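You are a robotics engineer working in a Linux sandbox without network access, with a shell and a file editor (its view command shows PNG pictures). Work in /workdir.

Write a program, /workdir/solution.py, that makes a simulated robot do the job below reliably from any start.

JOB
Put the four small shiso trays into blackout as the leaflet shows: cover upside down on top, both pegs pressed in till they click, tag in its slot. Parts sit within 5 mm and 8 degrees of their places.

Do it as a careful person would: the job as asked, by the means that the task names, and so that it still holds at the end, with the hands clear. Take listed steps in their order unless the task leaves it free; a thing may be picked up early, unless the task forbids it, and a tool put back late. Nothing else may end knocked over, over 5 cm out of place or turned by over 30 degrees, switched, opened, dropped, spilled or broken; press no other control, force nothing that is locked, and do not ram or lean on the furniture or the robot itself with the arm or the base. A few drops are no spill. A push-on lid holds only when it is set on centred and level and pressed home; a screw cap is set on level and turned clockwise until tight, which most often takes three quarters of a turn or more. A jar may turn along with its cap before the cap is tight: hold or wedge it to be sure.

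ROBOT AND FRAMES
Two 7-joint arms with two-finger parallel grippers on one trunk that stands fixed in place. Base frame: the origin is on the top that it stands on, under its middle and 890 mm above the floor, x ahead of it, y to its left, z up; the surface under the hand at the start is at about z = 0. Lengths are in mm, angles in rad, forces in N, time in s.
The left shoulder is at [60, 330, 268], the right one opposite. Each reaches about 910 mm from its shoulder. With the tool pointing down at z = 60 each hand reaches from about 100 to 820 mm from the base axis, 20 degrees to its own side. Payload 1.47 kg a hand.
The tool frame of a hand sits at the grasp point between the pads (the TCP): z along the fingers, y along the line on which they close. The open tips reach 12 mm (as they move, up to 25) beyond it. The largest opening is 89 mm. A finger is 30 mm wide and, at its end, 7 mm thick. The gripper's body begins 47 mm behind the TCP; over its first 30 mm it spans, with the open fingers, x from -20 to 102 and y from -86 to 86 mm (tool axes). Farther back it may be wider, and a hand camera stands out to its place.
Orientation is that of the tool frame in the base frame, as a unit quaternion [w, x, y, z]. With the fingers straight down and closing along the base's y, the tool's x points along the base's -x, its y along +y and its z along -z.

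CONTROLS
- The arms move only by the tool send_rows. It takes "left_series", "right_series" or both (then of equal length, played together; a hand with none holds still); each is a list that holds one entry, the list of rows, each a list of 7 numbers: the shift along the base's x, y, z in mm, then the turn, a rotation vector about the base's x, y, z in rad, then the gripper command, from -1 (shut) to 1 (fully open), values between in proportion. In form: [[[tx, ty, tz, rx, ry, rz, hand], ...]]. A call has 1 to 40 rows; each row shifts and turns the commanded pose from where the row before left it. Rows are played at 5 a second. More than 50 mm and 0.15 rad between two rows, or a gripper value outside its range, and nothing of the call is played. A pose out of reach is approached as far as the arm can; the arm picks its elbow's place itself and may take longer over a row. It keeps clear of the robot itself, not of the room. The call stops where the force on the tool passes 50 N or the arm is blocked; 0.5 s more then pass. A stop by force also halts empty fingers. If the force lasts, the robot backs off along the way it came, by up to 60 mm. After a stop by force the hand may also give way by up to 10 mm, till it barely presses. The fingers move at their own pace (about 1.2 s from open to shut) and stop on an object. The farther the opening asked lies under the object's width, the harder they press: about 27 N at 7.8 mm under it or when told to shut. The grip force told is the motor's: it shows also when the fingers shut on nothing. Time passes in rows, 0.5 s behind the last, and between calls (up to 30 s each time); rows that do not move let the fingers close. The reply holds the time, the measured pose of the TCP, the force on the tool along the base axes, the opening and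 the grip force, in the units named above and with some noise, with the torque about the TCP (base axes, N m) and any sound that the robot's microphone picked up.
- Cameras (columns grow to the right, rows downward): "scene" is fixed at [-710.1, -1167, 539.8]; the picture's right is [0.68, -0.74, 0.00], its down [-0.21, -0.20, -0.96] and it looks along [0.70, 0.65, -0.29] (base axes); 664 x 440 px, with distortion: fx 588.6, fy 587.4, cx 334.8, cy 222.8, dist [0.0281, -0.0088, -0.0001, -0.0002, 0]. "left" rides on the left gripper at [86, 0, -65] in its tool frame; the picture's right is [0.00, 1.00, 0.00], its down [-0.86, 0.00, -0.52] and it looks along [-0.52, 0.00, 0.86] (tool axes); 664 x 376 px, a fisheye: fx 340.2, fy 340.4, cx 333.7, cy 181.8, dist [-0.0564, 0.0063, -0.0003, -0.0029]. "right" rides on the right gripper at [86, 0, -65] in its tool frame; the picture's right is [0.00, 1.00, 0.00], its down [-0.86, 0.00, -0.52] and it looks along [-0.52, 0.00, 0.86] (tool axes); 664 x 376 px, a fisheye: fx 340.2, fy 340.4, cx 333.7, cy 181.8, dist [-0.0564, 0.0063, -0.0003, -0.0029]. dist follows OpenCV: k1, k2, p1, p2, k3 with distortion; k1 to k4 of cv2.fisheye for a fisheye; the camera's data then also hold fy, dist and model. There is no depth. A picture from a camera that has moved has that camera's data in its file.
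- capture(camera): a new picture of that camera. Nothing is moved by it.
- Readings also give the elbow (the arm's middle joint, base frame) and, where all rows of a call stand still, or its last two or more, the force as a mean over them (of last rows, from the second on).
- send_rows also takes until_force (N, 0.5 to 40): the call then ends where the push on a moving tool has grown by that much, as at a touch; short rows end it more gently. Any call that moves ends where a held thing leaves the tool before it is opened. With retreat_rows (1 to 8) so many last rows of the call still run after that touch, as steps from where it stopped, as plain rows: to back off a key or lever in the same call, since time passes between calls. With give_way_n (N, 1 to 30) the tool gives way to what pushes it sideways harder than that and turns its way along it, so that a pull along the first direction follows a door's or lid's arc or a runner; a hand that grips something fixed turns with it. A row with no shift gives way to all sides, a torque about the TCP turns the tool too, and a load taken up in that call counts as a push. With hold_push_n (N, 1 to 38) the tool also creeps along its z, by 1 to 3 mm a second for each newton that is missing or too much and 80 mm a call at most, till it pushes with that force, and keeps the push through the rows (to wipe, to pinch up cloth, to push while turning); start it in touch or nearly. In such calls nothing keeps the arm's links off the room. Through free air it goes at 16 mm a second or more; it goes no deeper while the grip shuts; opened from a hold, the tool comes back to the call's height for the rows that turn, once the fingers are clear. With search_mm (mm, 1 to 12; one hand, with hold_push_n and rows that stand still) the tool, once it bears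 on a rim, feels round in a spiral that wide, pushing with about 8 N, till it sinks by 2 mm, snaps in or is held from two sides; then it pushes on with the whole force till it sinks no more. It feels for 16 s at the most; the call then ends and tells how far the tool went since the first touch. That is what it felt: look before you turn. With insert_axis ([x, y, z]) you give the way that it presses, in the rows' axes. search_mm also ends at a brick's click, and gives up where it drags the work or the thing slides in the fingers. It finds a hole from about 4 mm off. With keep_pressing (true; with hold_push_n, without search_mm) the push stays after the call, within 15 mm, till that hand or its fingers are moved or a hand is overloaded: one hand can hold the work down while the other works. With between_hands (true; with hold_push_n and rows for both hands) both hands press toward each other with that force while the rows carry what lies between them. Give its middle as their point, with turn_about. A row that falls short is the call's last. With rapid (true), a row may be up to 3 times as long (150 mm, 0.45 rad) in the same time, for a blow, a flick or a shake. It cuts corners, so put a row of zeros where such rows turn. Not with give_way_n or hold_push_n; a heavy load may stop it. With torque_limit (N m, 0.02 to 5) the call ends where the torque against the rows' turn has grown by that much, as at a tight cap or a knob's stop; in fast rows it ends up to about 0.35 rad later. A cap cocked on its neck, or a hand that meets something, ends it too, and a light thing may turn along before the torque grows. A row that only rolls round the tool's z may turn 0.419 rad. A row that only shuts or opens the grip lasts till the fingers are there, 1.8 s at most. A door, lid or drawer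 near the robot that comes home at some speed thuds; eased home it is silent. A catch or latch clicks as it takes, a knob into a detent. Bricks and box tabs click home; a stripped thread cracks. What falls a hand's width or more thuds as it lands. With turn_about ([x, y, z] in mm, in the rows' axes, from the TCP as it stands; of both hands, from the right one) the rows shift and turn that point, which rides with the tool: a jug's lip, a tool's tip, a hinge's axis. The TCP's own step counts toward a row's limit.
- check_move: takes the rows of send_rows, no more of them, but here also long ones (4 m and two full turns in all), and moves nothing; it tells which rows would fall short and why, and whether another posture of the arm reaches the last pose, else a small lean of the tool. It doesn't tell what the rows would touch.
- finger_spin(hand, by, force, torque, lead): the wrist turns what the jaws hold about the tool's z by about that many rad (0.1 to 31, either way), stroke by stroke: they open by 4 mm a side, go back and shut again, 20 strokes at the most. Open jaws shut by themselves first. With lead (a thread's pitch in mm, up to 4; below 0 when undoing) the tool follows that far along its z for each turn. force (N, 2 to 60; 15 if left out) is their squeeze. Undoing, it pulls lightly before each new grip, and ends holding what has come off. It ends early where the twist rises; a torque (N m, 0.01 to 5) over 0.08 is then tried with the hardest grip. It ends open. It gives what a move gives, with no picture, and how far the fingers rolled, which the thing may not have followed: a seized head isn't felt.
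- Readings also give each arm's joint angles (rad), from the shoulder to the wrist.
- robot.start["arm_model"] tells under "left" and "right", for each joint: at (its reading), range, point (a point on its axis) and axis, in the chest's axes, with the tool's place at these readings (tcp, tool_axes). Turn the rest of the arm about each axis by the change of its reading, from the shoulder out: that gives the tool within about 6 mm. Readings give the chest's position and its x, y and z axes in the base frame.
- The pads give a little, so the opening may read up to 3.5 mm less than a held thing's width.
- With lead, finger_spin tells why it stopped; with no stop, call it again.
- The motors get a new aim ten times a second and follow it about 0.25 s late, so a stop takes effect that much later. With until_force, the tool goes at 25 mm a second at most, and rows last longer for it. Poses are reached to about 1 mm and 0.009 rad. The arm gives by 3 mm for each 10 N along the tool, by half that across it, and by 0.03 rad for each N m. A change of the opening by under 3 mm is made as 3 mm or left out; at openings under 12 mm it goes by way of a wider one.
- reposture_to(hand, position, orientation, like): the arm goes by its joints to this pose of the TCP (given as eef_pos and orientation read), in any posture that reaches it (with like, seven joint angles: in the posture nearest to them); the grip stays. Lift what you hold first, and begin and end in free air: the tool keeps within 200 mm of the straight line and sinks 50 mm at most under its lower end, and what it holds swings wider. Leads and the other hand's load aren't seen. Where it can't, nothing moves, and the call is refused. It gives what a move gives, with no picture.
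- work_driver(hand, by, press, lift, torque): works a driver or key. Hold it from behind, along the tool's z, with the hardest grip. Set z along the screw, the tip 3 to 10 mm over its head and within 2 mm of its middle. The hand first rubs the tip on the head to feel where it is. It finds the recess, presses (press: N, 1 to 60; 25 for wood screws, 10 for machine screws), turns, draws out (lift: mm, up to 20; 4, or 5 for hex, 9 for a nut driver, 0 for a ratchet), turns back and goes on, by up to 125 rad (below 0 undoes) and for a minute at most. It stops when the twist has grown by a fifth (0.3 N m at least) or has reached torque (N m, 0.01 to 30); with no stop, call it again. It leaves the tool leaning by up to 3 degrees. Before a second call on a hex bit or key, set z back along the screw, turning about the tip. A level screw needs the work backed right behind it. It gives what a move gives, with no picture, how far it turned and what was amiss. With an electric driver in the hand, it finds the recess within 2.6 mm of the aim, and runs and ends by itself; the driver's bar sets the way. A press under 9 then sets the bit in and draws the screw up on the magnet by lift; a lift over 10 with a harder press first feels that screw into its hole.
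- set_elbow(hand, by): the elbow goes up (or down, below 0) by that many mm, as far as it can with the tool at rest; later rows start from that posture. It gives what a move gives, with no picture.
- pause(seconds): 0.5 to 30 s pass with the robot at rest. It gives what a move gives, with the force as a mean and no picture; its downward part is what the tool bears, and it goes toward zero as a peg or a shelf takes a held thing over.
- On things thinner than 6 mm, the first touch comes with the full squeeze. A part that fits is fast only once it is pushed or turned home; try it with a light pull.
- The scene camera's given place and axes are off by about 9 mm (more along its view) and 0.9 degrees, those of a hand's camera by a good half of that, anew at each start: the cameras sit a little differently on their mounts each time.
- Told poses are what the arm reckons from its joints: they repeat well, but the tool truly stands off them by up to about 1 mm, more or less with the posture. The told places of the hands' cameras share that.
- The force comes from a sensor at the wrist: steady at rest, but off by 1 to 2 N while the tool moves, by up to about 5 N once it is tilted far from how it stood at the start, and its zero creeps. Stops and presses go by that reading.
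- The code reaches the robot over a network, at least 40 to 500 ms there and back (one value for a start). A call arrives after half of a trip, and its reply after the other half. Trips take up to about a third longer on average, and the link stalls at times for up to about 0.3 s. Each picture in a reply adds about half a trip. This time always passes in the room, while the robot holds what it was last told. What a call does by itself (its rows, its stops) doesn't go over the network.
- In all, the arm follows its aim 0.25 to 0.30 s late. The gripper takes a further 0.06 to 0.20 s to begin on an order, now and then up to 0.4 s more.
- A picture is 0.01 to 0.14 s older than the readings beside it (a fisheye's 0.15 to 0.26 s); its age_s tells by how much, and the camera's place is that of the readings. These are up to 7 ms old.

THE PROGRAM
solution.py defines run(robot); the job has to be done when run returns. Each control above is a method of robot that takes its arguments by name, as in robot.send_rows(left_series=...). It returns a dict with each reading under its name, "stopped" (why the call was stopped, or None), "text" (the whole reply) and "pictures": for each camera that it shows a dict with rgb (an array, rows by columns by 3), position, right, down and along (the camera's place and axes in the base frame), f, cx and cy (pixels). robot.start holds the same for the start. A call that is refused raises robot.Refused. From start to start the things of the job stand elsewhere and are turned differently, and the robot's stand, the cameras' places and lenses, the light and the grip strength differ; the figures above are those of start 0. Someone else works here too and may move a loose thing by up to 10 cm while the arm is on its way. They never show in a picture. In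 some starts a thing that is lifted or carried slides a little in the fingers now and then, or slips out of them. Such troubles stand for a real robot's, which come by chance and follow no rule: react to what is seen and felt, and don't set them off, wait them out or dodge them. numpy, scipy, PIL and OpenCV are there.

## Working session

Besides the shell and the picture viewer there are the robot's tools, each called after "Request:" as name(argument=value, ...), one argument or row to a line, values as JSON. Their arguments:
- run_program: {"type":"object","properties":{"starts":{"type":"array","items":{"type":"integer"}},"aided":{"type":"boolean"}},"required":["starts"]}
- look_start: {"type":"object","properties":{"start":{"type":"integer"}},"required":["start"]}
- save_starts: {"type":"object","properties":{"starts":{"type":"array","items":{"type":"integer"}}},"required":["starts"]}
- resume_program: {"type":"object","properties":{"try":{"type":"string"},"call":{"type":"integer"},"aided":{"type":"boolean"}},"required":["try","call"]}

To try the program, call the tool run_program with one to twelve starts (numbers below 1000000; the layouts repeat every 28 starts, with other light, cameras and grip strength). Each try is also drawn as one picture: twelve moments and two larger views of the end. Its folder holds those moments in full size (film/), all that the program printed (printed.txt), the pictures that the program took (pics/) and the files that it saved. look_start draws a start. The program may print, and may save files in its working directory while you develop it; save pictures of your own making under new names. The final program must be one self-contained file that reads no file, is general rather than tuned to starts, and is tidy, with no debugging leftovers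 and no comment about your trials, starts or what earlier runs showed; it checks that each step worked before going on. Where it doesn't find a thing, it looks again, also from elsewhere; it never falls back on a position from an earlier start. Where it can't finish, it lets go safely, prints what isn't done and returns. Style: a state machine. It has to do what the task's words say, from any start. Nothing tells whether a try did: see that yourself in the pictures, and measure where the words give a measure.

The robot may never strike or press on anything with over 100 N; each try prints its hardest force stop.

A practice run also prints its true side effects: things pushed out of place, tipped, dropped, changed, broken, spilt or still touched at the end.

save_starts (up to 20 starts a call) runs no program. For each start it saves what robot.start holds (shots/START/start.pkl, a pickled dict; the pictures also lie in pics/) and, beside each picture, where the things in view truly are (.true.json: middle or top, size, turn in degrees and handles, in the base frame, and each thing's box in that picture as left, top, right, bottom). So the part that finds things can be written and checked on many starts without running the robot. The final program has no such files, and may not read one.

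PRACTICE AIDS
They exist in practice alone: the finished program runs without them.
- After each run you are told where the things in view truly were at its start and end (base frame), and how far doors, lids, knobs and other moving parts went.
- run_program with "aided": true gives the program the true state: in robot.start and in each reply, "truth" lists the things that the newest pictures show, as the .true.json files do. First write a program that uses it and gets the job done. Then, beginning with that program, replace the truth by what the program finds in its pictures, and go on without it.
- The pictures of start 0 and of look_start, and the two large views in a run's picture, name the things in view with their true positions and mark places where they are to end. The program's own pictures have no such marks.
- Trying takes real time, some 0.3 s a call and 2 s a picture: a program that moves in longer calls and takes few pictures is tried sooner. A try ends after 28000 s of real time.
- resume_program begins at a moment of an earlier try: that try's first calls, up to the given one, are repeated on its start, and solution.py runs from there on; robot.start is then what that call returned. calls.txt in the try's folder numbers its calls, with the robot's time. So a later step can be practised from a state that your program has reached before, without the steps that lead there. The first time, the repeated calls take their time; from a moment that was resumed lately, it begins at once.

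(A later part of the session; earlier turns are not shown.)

```bash
cd /workdir && cat src/e_eyes.py
```

```text
# ---------------------------------------------------------------- seeing

Edges = collections.namedtuple("Edges", "points steps offsets strengths")

LOOKALIKES = {"peg": (*SEATS, *PEGS, "leaflet"), "cover": ("leaflet",), "bottle": ("tray", "leaflet"), "leaflet": ("board",),
              "board": ("tray", "cover", *SEATS), "tag": ("leaflet",)}


class View:
    """A picture of a hand's camera; `mounts` holds for each hand how its camera sits off the place told."""

    def __init__(self, picture, arm, mounts):
        self.picture, self.side, self.mounts, self.f = picture, arm.side, mounts, picture["f"]
        self.rgb = picture["rgb"].astype(np.float32) / 255
        self.told = arm.pose[0] + arm.pose[1] @ CAMERA_PLACE, np.column_stack([picture[axis] for axis in ("right", "down", "along")])
        self.clear = self.mask_robot(arm)

    @property
    def pose(self):
        return compose(self.told, self.mounts[self.side])

    def project(self, points):
        (eye, axes), lens = self.pose, self.picture
        x, y, z = np.moveaxis((points - eye) @ axes, -1, 0)
        aside = np.hypot(x, y) + 1e-9
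        angle = np.minimum(np.arctan2(aside, z), 1.3)
        bent = angle * np.polyval([*lens["dist"][3::-1], 1], angle * angle) / aside
        return np.stack([lens["f"] * x * bent + lens["cx"], lens["fy"] * y * bent + lens["cy"]], -1).astype(np.float32)

    def sample(self, image, points):
        """Values of an image at points (rows, columns, 3) of the room."""
        return cv2.remap(image, self.project(points), None, cv2.INTER_LINEAR)

    def blot(self, mask, spheres):
        eye, axes = self.pose
        local = (spheres[:, :3] - eye) @ axes
        for centre, radius, pixel in zip(local, spheres[:, 3], self.project(spheres[:, :3])):
            distance = np.linalg.norm(centre)
            if distance > 1.5 * radius and centre[2] > 0.3 * distance:
                cv2.circle(mask, pixel.round().astype(int).tolist(), int(self.f * np.arcsin(radius / distance)), 0, -1)

    def mask_robot(self, arm):
        """1 where the picture shows neither the robot nor the dark rim of the lens."""
        mask = np.zeros(self.rgb.shape[:2], np.float32)
        cv2.circle(mask, (int(self.picture["cx"]), int(self.picture["cy"])), int(self.f * 0.99), 1, -1)
        mask[[0, -1]] = mask[:, [0, -1]] = 0
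        self.blot(mask, np.column_stack(arm.other.body(shape=hand_spheres(arm.other.opening))))
        self.blot(mask, np.column_stack(arm.body())[:10])
        gap, tip, (position, axes) = arm.opening / 2, tip_length(arm.opening), arm.pose
        for s in (1, -1):
            for finger in (block((-15.5, 15.5), (s * (gap - 0.5), s * (gap + 8)), (tip + 0.5, tip - 12)),
                           block((-15.5, 15.5), (s * (gap - 0.5), s * (gap + 14)), (tip - 10, tip - 42)),
                           block((-14, 14), (s * (gap + 2), s * (gap + 22)), (tip - 38, tip - 62))):
                cv2.fillConvexPoly(mask, cv2.convexHull(self.project(finger @ axes.T + position).round().astype(np.int32)), 0)
        return mask

    def unexplained(self, scene, name):
        """The clear part of the picture, less what shows things that could be taken for the named one."""
        mask = self.clear.copy()
        for other in LOOKALIKES.get(kind(name), ()):
            if other in scene:
                points = np.vstack([solid.outline((self.pose[0] - scene[other][0]) @ scene[other][1], 0.03)[0] for solid in SHAPES[other]])
                points = points @ scene[other][1].T + scene[other][0]
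                points = points[(points - self.pose[0]) @ self.pose[1][:, 2] > 0]
                if len(points):
                    cv2.fillConvexPoly(mask, cv2.convexHull(self.project(points).round().astype(np.int32)), 0)
        return mask

    def sharpness(self, points):
        """The weight of this view for points: 1 at 400 mm, more from nearer by."""
        return 400 ** 2 / ((points - self.pose[0]) ** 2).sum(-1)

    def depths(self, scene, names, points):
        """How far the rays toward points go till they meet one of the named things."""
        eye = self.pose[0]
        rays, depths = unit(points - eye), np.full(len(points), np.inf)
        for name in names:
            position, axes = scene[name]
            for solid in SHAPES.get(name, ()):
                depths = np.minimum(depths, solid.depths((eye - position) @ axes, rays @ axes))
        return depths

    def outline(self, scene, name):
        """The outline of a thing as far as it should show: points, their steps of one pixel outward, and the piece of each."""
        eye, (position, axes) = self.pose[0], scene[name]
        found = [(*solid.outline((eye - position) @ axes, 2.5 / self.f), k) for k, solid in enumerate(SHAPES[name]) if solid.colour]
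        points, normals = (np.vstack([part[j] for part in found]) @ axes.T for j in (0, 1))
        points, pieces = points + position, np.concatenate([np.full(len(part[0]), part[2]) for part in found])
        distances = np.linalg.norm(points - eye, axis=1)
        steps = normals * distances[:, None] / self.f
        shows = self.sample(self.clear, points[:, None] + steps[:, None] * vec(-3, 3)[:, None]).min(1) > 0.99
        others = [other for other in scene if other != name]
        for offset in (-1.5, 2):
            shows[shows] = self.depths(scene, others, (points + steps * offset)[shows]) > distances[shows] - 1.5
        limits = np.where(np.array([solid.stands_out for solid in SHAPES[name]])[pieces], distances - 1.5, np.inf)
        for k, solid in enumerate(SHAPES[name]):
            shows &= (pieces == k) | (solid.depths((eye - position) @ axes, unit(points + steps * 2 - eye) @ axes) >= limits)
        return points[shows], steps[shows], pieces[shows]

    def edges(self, scene, name, reach):
        """For each point of the outline, the best fitting edge within `reach` pixels: how far out it lies and how clear it is."""
        points, steps, pieces = self.outline(scene, name)
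        offsets, strengths = np.zeros((2, len(points)))
        along = np.arange(-reach - 4, reach + 4.1, 0.5)
        for k in np.unique(pieces):
            rows = np.flatnonzero(pieces == k)
            profile = self.sample(self.rgb, points[rows, None] + steps[rows, None] * along[:, None])
            inside = cv2.blur(likeness(SHAPES[name][k].colour, profile), (5, 1))
            fall = np.minimum(inside[:, 5:-11] - inside[:, 11:-5], 1)
            contrast = np.linalg.norm(profile[:, 7:-9] - profile[:, 9:-7], axis=2)
            fitness = fall * contrast / (contrast + 0.1) * (1 - 0.4 * (along[8:-8] / reach) ** 2)
            best = fitness.argmax(1)
            window = profile[np.arange(len(rows))[:, None], best[:, None] + np.arange(3, 14)]
            swing = window[:, 1:3].mean(1) - window[:, 8:10].mean(1)
            slope = np.maximum(np.einsum("nkc,nc->nk", window[:, :-2] - window[:, 2:], swing), 0) ** 2
            offsets[rows] = along[best + 8] + slope @ np.arange(-2, 2.1, 0.5) / (slope.sum(1) + 1e-12)
            strengths[rows] = ramp(fall[np.arange(len(rows)), best], 0.12, 0.45)
        return Edges(points, steps, offsets, strengths)


def nudged(pose, twist):
    return pose[0] + twist[:3], turn(twist[3:]) @ pose[1]


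def twist_to(pose, goal):
    return np.r_[goal[0] - pose[0], rotvec(goal[1] @ pose[1].T)]


def stiffness(shifts, turns, axes=np.eye(3)):
    """How firmly a pose is known, from its spread along (mm) and about (degrees) the axes."""
    return np.kron(np.diag([1, 0]), axes / np.square(shifts) @ axes.T) + np.kron(np.diag([0, 1]), axes / np.square(vec(*turns) * DEG) @ axes.T)


MOUNT_STIFFNESS, STEADY = stiffness((4, 4, 8), (0.5, 0.5, 0.5)), stiffness((1.5, 1.5, 3), (10, 10, 10))
# In pixels: the noise of an edge's place, and how much larger or smaller the light makes a whole outline look.
EDGE_NOISE, SWELL = 1.2, 0.35


def adjust(scene, views, beliefs, reaches, calibrate=False):
    """Moves things till their outlines fit the edges in the views. `beliefs` gives a pose and its stiffness for each of them.

    With `calibrate`, the cameras' mounts are fitted too."""
    mounts = views[0].mounts if calibrate else {}
    poses, beliefs = collections.ChainMap(scene, mounts), beliefs | dict.fromkeys(mounts, (level([0, 0, 0], 0), MOUNT_STIFFNESS))
    columns = {name: slice(7 * k, 7 * k + 6) for k, name in enumerate(beliefs)}
    firmness = block_diag(*(block_diag(firm, SWELL ** -2) for _, firm in beliefs.values()))
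    for reach in reaches:
        rates, offsets, strengths = [], [], []
        for view, name in itertools.product(views, beliefs.keys() & scene.keys()):
            edges, (eye, _), told = view.edges(scene, name, reach), view.pose, view.told[1]
            normals = edges.steps / (edges.steps ** 2).sum(1, keepdims=True)
            rate = np.zeros((len(normals), len(firmness)))
            rate[:, columns[name]] = np.hstack([normals, np.cross(edges.points - scene[name][0], normals)])
            rate[:, columns[name].stop] = 1
            if calibrate:
                rate[:, columns[view.side]] = -np.hstack([normals @ told, np.cross(edges.points - eye, normals) @ told])
            rates.append(rate), offsets.append(edges.offsets), strengths.append(edges.strengths)
        rates, offsets, strengths = np.vstack(rates), np.concatenate(offsets), np.concatenate(strengths)
        pull = firmness @ np.concatenate([np.r_[twist_to(poses[name], pose), 0] for name, (pose, _) in beliefs.items()])
        twists = np.zeros(len(pull))
        for scale in np.geomspace(reach, 0.5 + reach / 12, 5):
            weighted = rates.T * strengths / (1 + ((offsets - rates @ twists) / scale) ** 2) ** 2 / EDGE_NOISE ** 2
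            twists = np.linalg.solve(weighted @ rates + firmness, weighted @ offsets + pull)
        for name in beliefs:
            (mounts if name in mounts else scene)[name] = nudged(poses[name], twists[columns[name]])


def support(scene, views, name):
    """How many points of a thing's outline lie on an edge, and how many should."""
    edges = [view.edges(scene, name, 2) for view in views]
    return sum(e.strengths @ np.exp(-(e.offsets / 1.4) ** 2) for e in edges), sum(len(e.offsets) for e in edges)


def plan_outline(name, pose, spacing):
    """Points on a thing's outline as seen from above, and the bearings of the outward normals there."""
    eye, colour, found = (Z * 5000 - pose[0]) @ pose[1], SHAPES[name][0].colour, []
    for solid in SHAPES[name]:
        if solid.colour == colour:
            points, normals = solid.outline(eye, spacing / 5000)
            rays = unit(points + normals * spacing / 3 - eye)
            free = np.all([np.isinf(other.depths(eye, rays)) for other in SHAPES[name] if other.colour == colour], 0)
            found.append(np.column_stack([points @ pose[1].T + pose[0], bearing(pose[1] @ normals.T)])[free])
    return np.vstack(found)


def slopes(views, images, grid):
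    """How a colour falls off on a level grid, toward each of 16 bearings; images hold its likeness and a mask."""
    total, weights = 0, 0.05
    for view, image in zip(views, images):
        flat, mask = cv2.split(view.sample(image, grid))
        weight = (cv2.erode(mask, None) > 0.9) * view.sharpness(grid).astype(np.float32)
        slope = np.array([cv2.Sobel(flat, -1, 0, 1), cv2.Sobel(flat, -1, 1, 0)]) / -4
        total, weights = total + slope * weight * 1.5 / (np.hypot(*slope) + 0.5), weights + weight
    return np.tensordot(np.float32([heading(k * np.pi / 8)[:2] for k in range(16)]), total / weights, 1)


def peaks(scene, views, name, stance, centre, half, count):
    """Poses, turned from a stance about the vertical, at which the views show a thing's colour within its outline."""
    step, period = SEARCH[kind(name)]
    points = plan_outline(name, stance, 2 * step)
    size = np.linalg.norm(points[:, :2], axis=1).max()
    pad = int(size / step) + 2
    xs, ys = (np.arange(-(h // step) - pad, h // step + pad + 1) * step + c for c, h in zip(centre, half))
    images = [cv2.blur(np.dstack([likeness(SHAPES[name][0].colour, view.rgb), view.unexplained(scene, name)]), (3, 3)) for view in views]
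    heights = np.round(points[:, 2] / (4 * step))
    maps = {z: slopes(views, images, np.stack(np.meshgrid(xs, ys, [points[heights == z, 2].mean()], indexing="ij"), -1)[:, :, 0])
            for z in np.unique(heights)}
    yaws = np.linspace(0, period, int(period * size / step / 1.5) + 1, endpoint=False)
    votes = np.zeros((len(yaws), len(xs) - 2 * pad, len(ys) - 2 * pad), np.float32)
    for vote, yaw in zip(votes, yaws):
        cells = np.round(points[:, :3] @ turn(Z * yaw).T / step).astype(int) + pad
        for (i, j, _), z, k in zip(cells, heights, np.round((points[:, 3] + yaw) / np.pi * 8).astype(int) % 16):
            vote += maps[z][k, i:i + vote.shape[0], j:j + vote.shape[1]]
    best, found = votes.max(0) / len(points), []
    while len(found) < count and best.max() > 0.08:
        i, j = np.unravel_index(best.argmax(), best.shape)
        found.append(compose(level([xs[i + pad], ys[j + pad], 0], yaws[votes[:, i, j].argmax()]), stance))
        best[max(i - 5, 0):i + 6, max(j - 5, 0):j + 6] = 0
    return found


def find_print(view, image, pose, half, step, turns):
    """The best match of the tag's print in the plane of its upper face, `half` mm around a pose and turned by one of the angles."""
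    model = cv2.GaussianBlur(cv2.resize(LETTERING, None, fx=0.1 / step, fy=0.1 / step, interpolation=cv2.INTER_AREA), None, 0.6 / step)
    pad, middle, best = int(half / step), pose[0] + pose[1] @ PLATE_MIDDLE, (-1, pose)
    downs, rights = ((np.arange(-pad, n + pad) - (n - 1) / 2) * step for n in model.shape)
    for angle in turns:
        axes = pose[1] @ turn(X * angle)
        flat = view.sample(image, middle - downs[:, None, None] * axes[:, 2] + rights[:, None] * axes[:, 1])
        _, score, _, (right, down) = cv2.minMaxLoc(cv2.matchTemplate(flat, model, cv2.TM_CCOEFF_NORMED))
        if score > best[0]:
            best = score, (middle + axes @ (vec(0, right - pad, pad - down) * step - PLATE_MIDDLE), axes)
    return best


# For each kind: the grid step of a search, and the turn after which the outline is about the same.
SEARCH = {"board": (6, np.pi), "leaflet": (10, 2 * np.pi), "bottle": (5, 2 * np.pi), "tray": (6, np.pi / 2), "cover": (6, np.pi / 2),
          "pot": (4, np.pi / 2), "peg": (2.5, 2 * np.pi)}
# The ways in which a kind may lie or stand, the usual one first.
STANCES = {"board": [level([0, 0, 8], 0)], "leaflet": [level([0, 0, 0], 0)], "bottle": [level([0, 0, 0], 0)], "tray": [level([0, 0, 48], 0)],
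           "cover": [level([0, 0, 48], 0), (Z * 8, TURNED_OVER[1]), (Z * 48, TURNED_OVER[1])], "pot": [level([0, 0, 8], 0), level([0, 0, 45], 0)],
           "peg": [(Z * 17, LYING), level([0, 0, 29], 0), (Z * 26, TURNED_OVER[1]), level([0, 0, 58], 0), (Z * 97, LYING), (Z * 106, TURNED_OVER[1])]}
TABLE = vec(330, 0), vec(330, 850)
WIDE, NARROW = (12, 7, 4, 2.5, 2), (4, 2.5, 2)
# The least merit of a sighting that is believed, for each kind, and of one that needs no second thought.
FAIR, GOOD = {"board": 0.35, "leaflet": 0.4, "bottle": 0.2, "tray": 0.45, "cover": 0.45, "pot": 0.45, "peg": 0.5, "tag": 0.5}, 0.7
Sighting = collections.namedtuple("Sighting", "pose hits count")


def merit(sighting):
    return sighting.hits / (sighting.count + 8)


def worth(sighting):
    return sighting.hits * merit(sighting)


class Eyes:
    """Finds the things in the pictures of the hands' cameras and keeps the scene up to date."""

    def __init__(self, link, scene):
        self.link, self.scene = link, scene
        self.mounts = dict.fromkeys(SIDES, level([0, 0, 0], 0))

    def picture(self, arm):
        self.link.rest()
        return View(self.link.robot.capture(camera=arm.side)["pictures"][arm.side], arm, self.mounts)

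    def fit(self, name, views, pose, firmness, reaches):
        trial = Scene(self.scene, **{name: pose})
        adjust(trial, views, {name: (pose, firmness)}, reaches)
        return Sighting(trial[name], *support(trial, views, name))

    def flat(self, name, pose):
        """The stiffness of a thing that lies flat."""
        if kind(name) in SMALL:
            return stiffness((1, 1, 4), (1, 1, 1)) if stands(pose) and pose[0][2] > 45 else stiffness((8, 8, 0.05), (0.15, 0.15, 24))
        return stiffness((8, 8, 0.02), (0.02, 0.02, 4))

    def sight(self, name, views, pose, reaches=WIDE):
        """Fits a thing near a pose: as lying flat or, if that fits much better, as tilted."""
        if name == "tag":
            return self.sight_tag(views, pose)
        rest = self.scene.resting(name, pose)
        flat = self.fit(name, views, rest, self.flat(name, rest), reaches)
        if merit(flat) > 0.8 or kind(name) not in ("pot", "cover", "peg"):
            return flat
        lean = 15 if kind(name) == "peg" else 5
        tilted = self.fit(name, views, pose if apart(pose, rest) > 3 else flat.pose, stiffness((8, 8, 5), (lean,) * 3), reaches)
        return tilted if merit(tilted) > 1.1 * merit(flat) + 0.02 else flat

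    def sight_tag(self, views, pose, half=12.0, turns=np.arange(-16, 17, 4) * DEG):
        """An upright tag shows its edge against the block that it stands in; a lying one is known by its print."""
        if stands(pose):
            seen = self.fit("tag", views, pose, stiffness((1, 0.3, 0.3), (0.3, 1, 1), pose[1]), NARROW)
            return Sighting(pose, min(seen.hits, 20) * 5, 92 if seen.count > 12 else 0)
        found = [Sighting(pose, 0, 0)]
        for view in views:
            if view.sample(view.clear, (pose[0] + pose[1] @ PLATE_MIDDLE)[None, None]) > 0.99 or half > 50:
                image = view.rgb[..., 1] * view.unexplained(self.scene, "tag") + self.link.rng.normal(0, 0.005, view.clear.shape).astype(np.float32)
                _, (position, axes) = find_print(view, image, pose, half, 1.0, turns)
                rest = self.scene.resting("tag", (position, axes))
                ray = position + axes @ PLATE_MIDDLE - view.pose[0]
                rest = self.scene.resting("tag", shifted((position, axes), ray * (rest[0][2] - position[2]) / ray[2]))
                score, best = find_print(view, image, rest, 3, 0.25, np.arange(-6, 6.1) * DEG)
                found.append(Sighting(best, 100 * score, 92))
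        return max(found, key=merit)

    def search(self, name, views, centre=TABLE[0], half=TABLE[1]):
        """The best sighting of a thing within a region, given by its middle and half sides."""
        others = Scene({other: pose for other, pose in self.scene.items() if other != name})
        found = [Sighting(None, 0, 0)]
        if name == "tag":
            found += [self.sight_tag(views, pose) for pose in (others.holder(), others.slot())]
            for view, z in itertools.product(views, (BOARD_TOP, BOARD_TOP + 2 * TRAY_DEPTH)):
                eye, axes = view.pose
                found.append(self.sight_tag([view], (eye + axes[:, 2] * (z - eye[2]) / axes[2, 2], LYING), 0.6 * (eye[2] - z), np.arange(0, 360, 8) * DEG))
            return max(found, key=merit)
        for stance in STANCES[kind(name)]:
            for pose in peaks(others, views, name, stance, centre, half, 4 if kind(name) in ("peg", "board", "bottle") else 2):
                rest = others.resting(name, pose)
                first = self.fit(name, views, rest, self.flat(name, rest), WIDE[:3])
                turns = np.arange(0, 2 * np.pi - 0.1, SEARCH[kind(name)][1]) if kind(name) != "pot" and merit(first) > 0.25 else [0]
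                found += [self.sight(name, views, (first.pose[0], turn(Z * angle) @ first.pose[1]), WIDE[1:]) for angle in turns]
            if max(map(merit, found)) > GOOD + 0.05:
                break
        return max(found, key=worth)

    def accept(self, name, sighting):
        """Enters a sighting in the scene if it is believable, and tells whether it is."""
        if merit(sighting) < FAIR[kind(name)]:
            return False
        self.scene[name] = sighting.pose
        return True

    def follow(self, name, view, least):
        """Follows a thing if at least so many points of its outline are in view; tells whether it has kept track.

        It takes clear signs to give up the place at which the thing was last seen."""
        pose = self.scene[name]
        seen = self.sight_tag([view], pose) if name == "tag" else self.fit(name, [view], pose, self.flat(name, pose) + STEADY, NARROW)
        if seen.count < least:
            return True
        rivals = (lambda: self.sight(name, [view], pose), lambda: self.search(name, [view], pose[0][:2], (130, 130)))
        for rival in rivals[:1 if kind(name) in ("board", "leaflet", "bottle") else 2]:
            if merit(seen) < GOOD:
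                other = rival()
                seen = other if worth(other) > 1.3 * worth(seen) + 5 and merit(other) > FAIR[kind(name)] else seen
        if name == "tray":
            seen = seen._replace(pose=spun(seen.pose, np.round(wrap(yaw_of(pose) - yaw_of(seen.pose)) / np.pi) * np.pi))
        return self.accept(name, seen) or merit(seen) > 0.6 * FAIR[kind(name)]

    def follow_held(self, name, view, axes):
        """Measures how a part lies between fingers with these axes."""
        if name != "tag":
            seen = self.fit(name, [view], self.scene[name], stiffness((2, 0.7, 2), (1.5, 6, 1.5), axes), WIDE)
            if merit(seen) > FAIR[kind(name)]:
                self.scene[name] = seen.pose

    def calibrate(self, views):
        """Fits the cameras' mounts together with the large things that are known."""
        beliefs = {}
        for name in self.scene.keys() & {"board", "tray", "cover", *SEATS}:
            pose, rest = self.scene[name], self.scene.resting(name, self.scene[name])
            beliefs[name] = (rest, self.flat(name, rest)) if apart(pose, rest) < 2.5 else (pose, stiffness((8, 8, 3), (3, 3, 8)))
        adjust(self.scene, views, beliefs, WIDE, calibrate=True)
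```

```bash
cd /workdir && cat src/f_plans.py
```

```text
# ---------------------------------------------------------------- planning the steps
# The choice of each option is a function that gives its path for the scene as last seen.

OPENINGS = {"pot": 44, "cover": 40, "peg": 26, "tag": 14}
LOADS = {"pot": POT_SPHERES, "cover": COVER_SPHERES, "peg": PEG_SPHERES, "tag": TAG_SPHERES}
READY, CARRY_HEIGHT = 65.0, 100.0
# Pinched by an ear, the cover turns in the fingers under its weight; friction holds it between two angles.
DROOP, HANGING = 64 * DEG, 97 * DEG
# Pinched deep by upright fingers, it sags by this much and locks.
SAG = 20 * DEG
COVER_HANG, TRIP_OVERLAP = EAR_END + HOLE, 5.0
RAISED, TRIPPED = 6, 11
EASY_PEG = 3.3


def option(path_of, penalty, *arguments):
    def choice():
        return path_of(*arguments)
    choice.arguments = arguments
    return choice, choice(), penalty


def visit(tool):
    """Tool poses: ready, at work, withdrawn."""
    return [shifted(tool, Z * READY), tool, shifted(tool, Z * READY)]


def pick_and_place(start, goal, grasp, lift, detour=0.0):
    """Tool poses: ready, grasp, lifted, on the way, over the goal, at the goal, withdrawn."""
    first, last = compose(start, grasp), compose(goal, grasp)
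    up, over = (shifted(tool, Z * max(lift - part[0][2], 45)) for tool, part in ((first, start), (last, goal)))
    return [shifted(first, Z * READY), first, up, shifted(between(up, over, 0.5), X * detour), over, last, shifted(last, Z * READY)]


def raising(cover, tilt, lean):
    """Stations (cover, grasp angle) on which its +y ear is lifted round the other one till it hangs.

    The fingers start `tilt` off upright, leaning away from the cover, and end leaning by `lean` toward its open side."""
    up = cover[1][2, 2] > 0
    foot = cover[0] + cover[1] @ (vec(0, -158, -TRAY_DEPTH) if up else vec(0, -EAR_END, 0))
    chord = cover[0] + cover[1] @ PIVOT - foot
    out, slope = unit(chord * [1, 1, 0]), np.arcsin(unit(chord)[2])
    sense, droop = (1, DROOP) if up else (-1, np.pi - HANGING)
    stations = [(cover, sense * (90 * DEG - tilt))]
    for fraction, rise in ((0.35, 0), (0.7, 0), (1, 0), (1, 1)):
        angle = slope + (droop - slope) * fraction
        pivot = foot + (out * np.cos(angle) + Z * np.sin(angle)) * np.interp(fraction, [0, 1], [np.linalg.norm(chord), COVER_HANG + 12])
        pivot[2] = max(foot[2], BOARD_TOP) + COVER_HANG + 25 if rise else pivot[2]
        stations.append((raised(pivot, -out * sense, angle if up else np.pi - angle), sense * (90 * DEG - tilt - angle)))
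    return stations + [(raised(pivot, -out * sense, HANGING), hanging_grasp(lean))]


def hanging_grasp(lean):
    return lean + 90 * DEG - HANGING


def laying(tray, lean, end, tilt, skew):
    """Stations on which the hanging cover trips over the end of one ear of the tray and comes down toward `end`.

    With `skew` it comes down turned about that ear's hole."""
    facing = turn(Z * skew) @ tray[1][:, 1] * end
    trip, stations = tray[0] - tray[1][:, 1] * end * HOLE - facing * (EAR_END - HOLE), []
    for angle, back in zip(vec(83, 83, 68, 52, 36, 22, 10, abs(skew) / DEG / 8) * DEG, (22, 0, 0, 0, 0, 0, 0, 0)):
        length = COVER_HANG - np.interp(angle / DEG, [20, 60], [0, TRIP_OVERLAP])
        pivot = trip + (facing * np.cos(angle) + Z * np.sin(angle)) * length + (Z * np.cos(angle) - facing * np.sin(angle)) * EAR_THICK / 2
        grasp = np.interp(angle / DEG, [0, 83], [tilt - 90 * DEG, hanging_grasp(lean)])
        stations.append((raised(pivot - facing * back, facing, np.pi - angle), grasp))
    return stations


def swing_between(a, b, long_way):
    swing = wrap(bearing(b[1][:, 2]) - bearing(a[1][:, 2]))
    return swing - 2 * np.pi * np.sign(swing) * long_way


def carrying(first, last, long_way, bends, height):
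    """Stations between two hanging ones, with the cover's lower end at `height`.

    `bends` has two rows (x, y, turn) by which the way leaves the straight one."""
    (a, angle), (b, _) = first, last
    swing = swing_between(a, b, long_way)
    return [((vec(*(a[0] + (b[0] - a[0]) * f)[:2] + bend[:2], height + EAR_END), turn(Z * (swing * f + bend[2])) @ a[1]), angle)
            for f, bend in zip((0, 1 / 3, 2 / 3, 1), np.pad(bends, ((1, 1), (0, 0))))]


def ear_path(stations, sign):
    poses = [compose(pose, ear_grasp(angle, sign)) for pose, angle in stations]
    return [shifted(poses[0], Z * READY), *poses, shifted(poses[-1], Z * READY)]


def room_for(spheres, obstacles):
    return min((box.distance(spheres[:, :3]) - spheres[:, 3]).min() for box in obstacles)


def cheapest(plans, count=6):
    return list(itertools.islice(plans, count))


def cost_of(pair):
    return pair[0].cost + pair[1].cost + 0.1 * np.abs(pair[0].exit - pair[1].entry).max()


class Planner:
    """Finds clear paths for each step, cheapest first."""

    def __init__(self, link, scene):
        self.link, self.scene = link, scene
        self.arms = list(link.arms.values())

    def either_arm(self, options, obstacles, opening, guesses=8):
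        return sorted((p for arm in self.arms for p in arm.plans(options, obstacles, opening, guesses=guesses)), key=lambda p: p.cost)

    def transfers(self, options, obstacles, opening, load_of):
        """The best ways to carry a part along paths from `pick_and_place`."""
        return cheapest(p for p in self.either_arm(options, obstacles, opening) if p.carries(load_of(p), 2, 4, obstacles))

    def view(self, arms, target, distance, azimuths, slants):
        """Ways to have a hand's camera look at a point, so far off the vertical; the azimuth is the side on which it rides."""
        def path(azimuth, slant):
            axes = turn(Z * azimuth) @ turn(Y * (slant - CAMERA_SLANT)) @ np.diag([1.0, -1.0, -1.0])
            return [(target - axes @ (CAMERA_PLACE + distance * CAMERA_AIM), axes)]

        options = [option(path, k / 2, azimuth * DEG, slant * DEG) for azimuth in azimuths for k, slant in enumerate(slants)]
        return sorted((p for arm in arms for p in arm.plans(options, self.scene.obstacles(), FULL_OPENING, guesses=16)), key=lambda p: p.cost)

    def pot(self, colour):
        scene = self.scene

        def path(azimuth, tilt, sign, quarter, detour):
            grasp = compose(level([0, 0, 0], azimuth), knob_grasp(tilt, sign))
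            return pick_and_place(scene[colour], spun(scene.seat(colour), quarter), grasp, CARRY_HEIGHT, detour)

        def load_of(plan):
            return placed(POT_SPHERES, compose(inverse(plan.path[1]), scene[colour]))

        twist = yaw_of(scene[colour]) - yaw_of(scene["tray"])
        quarters = [q for q in np.arange(4) * 90 * DEG if abs(wrap(q - twist)) < 130 * DEG]
        for tilts, detours in (([0], [0, -80]), ([0, 25 * DEG], [0, 110]), ([0, 25 * DEG, 40 * DEG], [-150, 0, 200])):
            options = [option(path, tilt + abs(detour) / 400 + 0.2 * abs(wrap(quarter - twist)), azimuth, tilt, sign, quarter, detour)
                       for azimuth in np.arange(0, 360, 30) * DEG for tilt in tilts for sign in ((1, -1) if tilt else (1,))
                       for quarter in quarters for detour in detours]
            plans = self.transfers(options, scene.obstacles(colour), OPENINGS["pot"], load_of)
            if plans and (plans[0].cost < 1.6 or len(tilts) > 1):
                break
        return plans

    def lay_downs(self):
        """Each (arm, sign, lean, end, tilt, skew) with which the hanging cover can be laid on the tray."""
        obstacles, found = self.scene.obstacles("ears", "cover"), []
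        for skews in ([0], [-5 * DEG, 5 * DEG], [-10 * DEG, 10 * DEG]):
            for arm, sign, lean in itertools.product(self.arms, (1, -1), vec(-20, 5, 30) * DEG):
                options = [(way, ear_path(laying(self.scene["tray"], lean, *way), sign)[1:], 0)
                           for way in itertools.product((1, -1), (0, 25 * DEG), skews)]
                load = placed(COVER_SPHERES, inverse(ear_grasp(hanging_grasp(lean), sign)))
                ways = {p.choice for p in arm.plans(options, obstacles, OPENINGS["cover"], guesses=20) if p.carries(load, 0, 1, [])}
                found += [(arm, sign, lean, *way) for way in sorted(ways)]
            if found:
                break
        return found

    def raisings(self, covers, arm, sign, lean):
        """Plans to raise the cover from any of these poses; their choice is (index, half turn, tilt)."""
        tilts = vec(55, 65) * DEG if covers[0][1][2, 2] > 0 else vec(0, 25) * DEG
        options = [((k, half, tilt), ear_path(raising(spun(cover, half), tilt, lean), sign)[:-1], tilt - tilts[0])
                   for k, cover in enumerate(covers) for half in (0, np.pi) for tilt in tilts]
        return arm.plans(options, self.scene.obstacles("ears", "cover"), OPENINGS["cover"], guesses=20 if len(covers) == 1 else 4)

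    def cover(self, lay_downs, rounds=8):
        """Ways to raise the cover by an ear till it hangs, carry it over and lay it down the other way up."""
        scene, rng = self.scene, self.link.rng
        obstacles, hindrances = scene.obstacles("ears", "cover"), scene.obstacles("cover") + ROBOT_STAND

        def stations(lean, half, tilt, end, last_tilt, skew, long_way, bends, height):
            rise, fall = raising(spun(scene["cover"], half), tilt, lean), laying(scene["tray"], lean, end, last_tilt, skew)
            return rise + carrying(rise[-1], fall[0], long_way, bends, height) + fall

        def path(sign, *way):
            return ear_path(stations(*way), sign)

        def free(poses):
            swept = [placed(COVER_SPHERES, between(a, b, f)) for a, b in zip(poses, poses[1:]) for f in np.linspace(0, 1, 5)]
            return room_for(np.vstack(swept), hindrances) > 0

        def clear_of_arms(plan):
            sign, lean = plan.choice.arguments[:2]
            return plan.carries(placed(COVER_SPHERES, inverse(ear_grasp(hanging_grasp(lean), sign))), RAISED, TRIPPED, [])

        ends = []
        for grip, falls in itertools.groupby(lay_downs, lambda way: way[:3]):
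            rises = sorted({p.choice[1:] for p in self.raisings([scene["cover"]], *grip)})
            ends += [(*grip, *rise, *fall[3:]) for fall in falls for rise in rises]
        plans = []
        for attempt in range(rounds if ends else 0):
            bends = (rng.normal(0, 1, (2, 3)) * vec(70, 50, 0.4) + vec(30, 0, 0)) * (attempt % 4 > 0)
            options = {arm: [] for arm in self.arms}
            for (arm, sign, *way), long_way in itertools.product(ends, (False, True)):
                for height in (40, 100):
                    poses = [pose for pose, _ in stations(*way, long_way, bends, height)[RAISED - 1:TRIPPED]]
                    swing = abs(swing_between(poses[0], poses[-1], long_way))
                    if swing < 4.8 and free(poses[:-1]):
                        length = sum(np.linalg.norm(a[0] - b[0]) for a, b in zip(poses, poses[1:]))
                        options[arm].append(option(path, swing / 5 + length / 800 + (way[2] + way[4] - 1) * 1.2, sign, *way, long_way, bends, height))
                        break
            for arm in self.arms:
                plans += cheapest(filter(clear_of_arms, arm.plans(options[arm], obstacles, OPENINGS["cover"])), 2)
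            if plans and min(p.cost for p in plans) < 2.8 + 0.15 * attempt:
                break
        return sorted(plans, key=lambda p: p.cost)

    def free_spots(self, name, xs, yaws, room):
        """Poses on the board with room to spare for a part that lies as it does now."""
        scene, part = self.scene, self.scene[name]
        height = BOARD_TOP + (TRAY_DEPTH if name == "cover" else HEAD_WIDTH / 2)
        axes = np.eye(3) if name == "cover" else LYING
        spots = [compose(scene["board"], (vec(x, y, height - BOARD_TOP), turn(Z * yaw) @ axes))
                 for x in xs for y in np.arange(-420, 421, 60) for yaw in yaws]
        others = scene.obstacles(name, "board") + [box.placed(scene["board"]) for box in BULK["board"] if box is not BOARD]
        return [spot for spot in spots if room_for(placed(LOADS[kind(name)], spot), others) > room
                and np.linalg.norm(spot[0] - part[0]) + 100 * np.linalg.norm(rotvec(spot[1] @ part[1].T)) > 25]

    def cover_shift(self, lay_downs):
        """Ways to carry the cover, open side up, to a place from which it can be laid on the tray."""
        scene, now = self.scene, self.scene["cover"]
        spots = self.free_spots("cover", (-20, 30), np.arange(0, 180, 22.5) * DEG, 12)
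        ease = {}
        for grip in {way[:3] for way in lay_downs} if spots else ():
            for p in self.raisings(spots, *grip):
                ease[p.choice[0]] = min(p.cost, ease.get(p.choice[0], np.inf))

        def path(k, half, goal_half, sign, lift):
            grasp = ear_grasp(90 * DEG, sign, 11, -3.5)
            return pick_and_place(spun(scene["cover"], half), spun(spots[k], goal_half), grasp, lift)

        def load_of(plan):
            held = inverse(ear_grasp(90 * DEG, plan.choice.arguments[3], 11, -3.5))
            sagging = compose(held, (PIVOT - turn(X * SAG) @ PIVOT, turn(X * SAG)))
            return np.vstack([placed(COVER_SPHERES, held), placed(COVER_SPHERES, sagging)])

        best = sorted(ease, key=lambda k: ease[k] + np.linalg.norm(spots[k][0] - now[0]) / 500)
        for k in best[:14]:
            options = [option(path, abs(wrap(yaw_of(now) + half - yaw_of(spots[k]) - goal_half)) / 3 + lift / 200, k, half, goal_half, sign, lift)
                       for half in (0, np.pi) for goal_half in (0, np.pi) for sign in (1, -1) for lift in (170, 235)]
            plans = self.transfers(options, scene.obstacles("ears", "cover"), OPENINGS["cover"], load_of)
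            if plans and Planner(self.link, Scene(scene, cover=spots[k])).cover(lay_downs, 4):
                return plans
        return []

    def fetch_and_set(self, name, goal, grasps, pick_turns, place_turns, opening):
        """Pairs of plans that take a small part and set it at `goal()`; the arm may change its posture in between.

        `grasps` are pairs (grasp, penalty); the turns are pairs (angle about the part's z, penalty)."""
        def fetch(k, angle):
            return visit(compose(spun(self.scene[name], angle), grasps[k][0]))

        def deliver(k, angle):
            return visit(compose(spun(goal(), angle), grasps[k][0]))

        obstacles, pairs = self.scene.obstacles(name, "ears"), []
        for arm in self.arms:
            options = [option(fetch, cost + grasps[k][1], k, angle) for k in range(len(grasps)) for angle, cost in pick_turns]
            picks = arm.plans(options, obstacles, opening)
            for k in {p.choice.arguments[0] for p in picks}:
                places = arm.plans([option(deliver, cost, k, angle) for angle, cost in place_turns], obstacles, opening)
                pairs += itertools.product(cheapest((p for p in picks if p.choice.arguments[0] == k), 3), cheapest(places, 3))
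        return sorted(pairs, key=cost_of)

    def peg(self, name, goal):
        """Ways to stand a peg in the hole where it would have the pose `goal()`."""
        if stands(self.scene[name]):
            grasps = [(standing_peg_grasp(tilt * DEG, sign), tilt / 30) for tilt in (0, 22, 45) for sign in (1, -1)]
            pick_turns = [(angle * DEG, 0) for angle in range(0, 360, 30)]
        else:
            grasps, pick_turns = [(lying_peg_grasp(tilt * DEG, sign), 0) for tilt in (32, 45) for sign in (1, -1)], [(0, 0)]
        place_turns = [(angle * DEG, abs(angle) / 80) for angle in range(-120, 121, 20)]
        return self.fetch_and_set(name, lambda: shifted(goal(), Z * PEG_PROUD), grasps, pick_turns, place_turns, OPENINGS["peg"])

    def peg_shift(self, name, goal):
        """Ways to move a lying peg to a place from which it can be stood at `goal()`."""
        spots = self.free_spots(name, (-50, 30), np.arange(0, 360, 90) * DEG, 70)
        spots.sort(key=lambda spot: np.linalg.norm(spot[0] - goal()[0]) + np.linalg.norm(spot[0] - self.scene[name][0]) / 2)
        onward = ((spot, Planner(self.link, Scene(self.scene, **{name: spot})).peg(name, goal)) for spot in spots[:32])
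        for spot in cheapest((spot for spot, pairs in onward if pairs and cost_of(pairs[0]) < EASY_PEG - 0.3), 1):
            pairs = []
            for tilt, angle in itertools.product(vec(0, 25, 45) * DEG, vec(0, 90, 20, -20, 75, 105, 40, -40) * DEG):
                offsets = (0, -6, 6, -11, 11) if tilt == 0 else (0, -3, 3)
                grasps = [(peg_pinch(angle + half, offset, tilt, sign), abs(offset) / 25 + abs(np.sin(2 * angle)))
                          for offset in offsets for sign in (1, -1) for half in ((0, np.pi) if tilt else (0,))]
                pairs += self.fetch_and_set(name, lambda: spot, grasps, [(0, 0)], [(0, 0)], np.ptp(peg_outline(angle)) + 8)
                if pairs and min(map(cost_of, pairs)) < 3.2:
                    break
            return sorted(pairs, key=cost_of)
        return []

    def press(self, name, end):
        """Ways to press on the head of a peg that stands in its hole."""
        def path(azimuth, tilt, sign):
            return visit(compose(spun(self.scene.hole(end), azimuth), peg_press(tilt, sign)))

        options = [option(path, tilt / 15, azimuth * DEG, tilt * DEG, sign)
                   for azimuth in range(-120, 121, 30) for tilt in (0, 20, 40) for sign in (1, -1)]
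        return cheapest(self.either_arm(options, self.scene.obstacles(name), 0))

    def tag(self):
        grasps = [(tag_grasp(tilt * DEG, sign), tilt / 40) for tilt in (0, 20, 35, 50) for sign in (1, -1)]
        turns = [(0, 0), (np.pi, 0)]
        return self.fetch_and_set("tag", self.scene.slot, grasps, turns, turns, OPENINGS["tag"])
```

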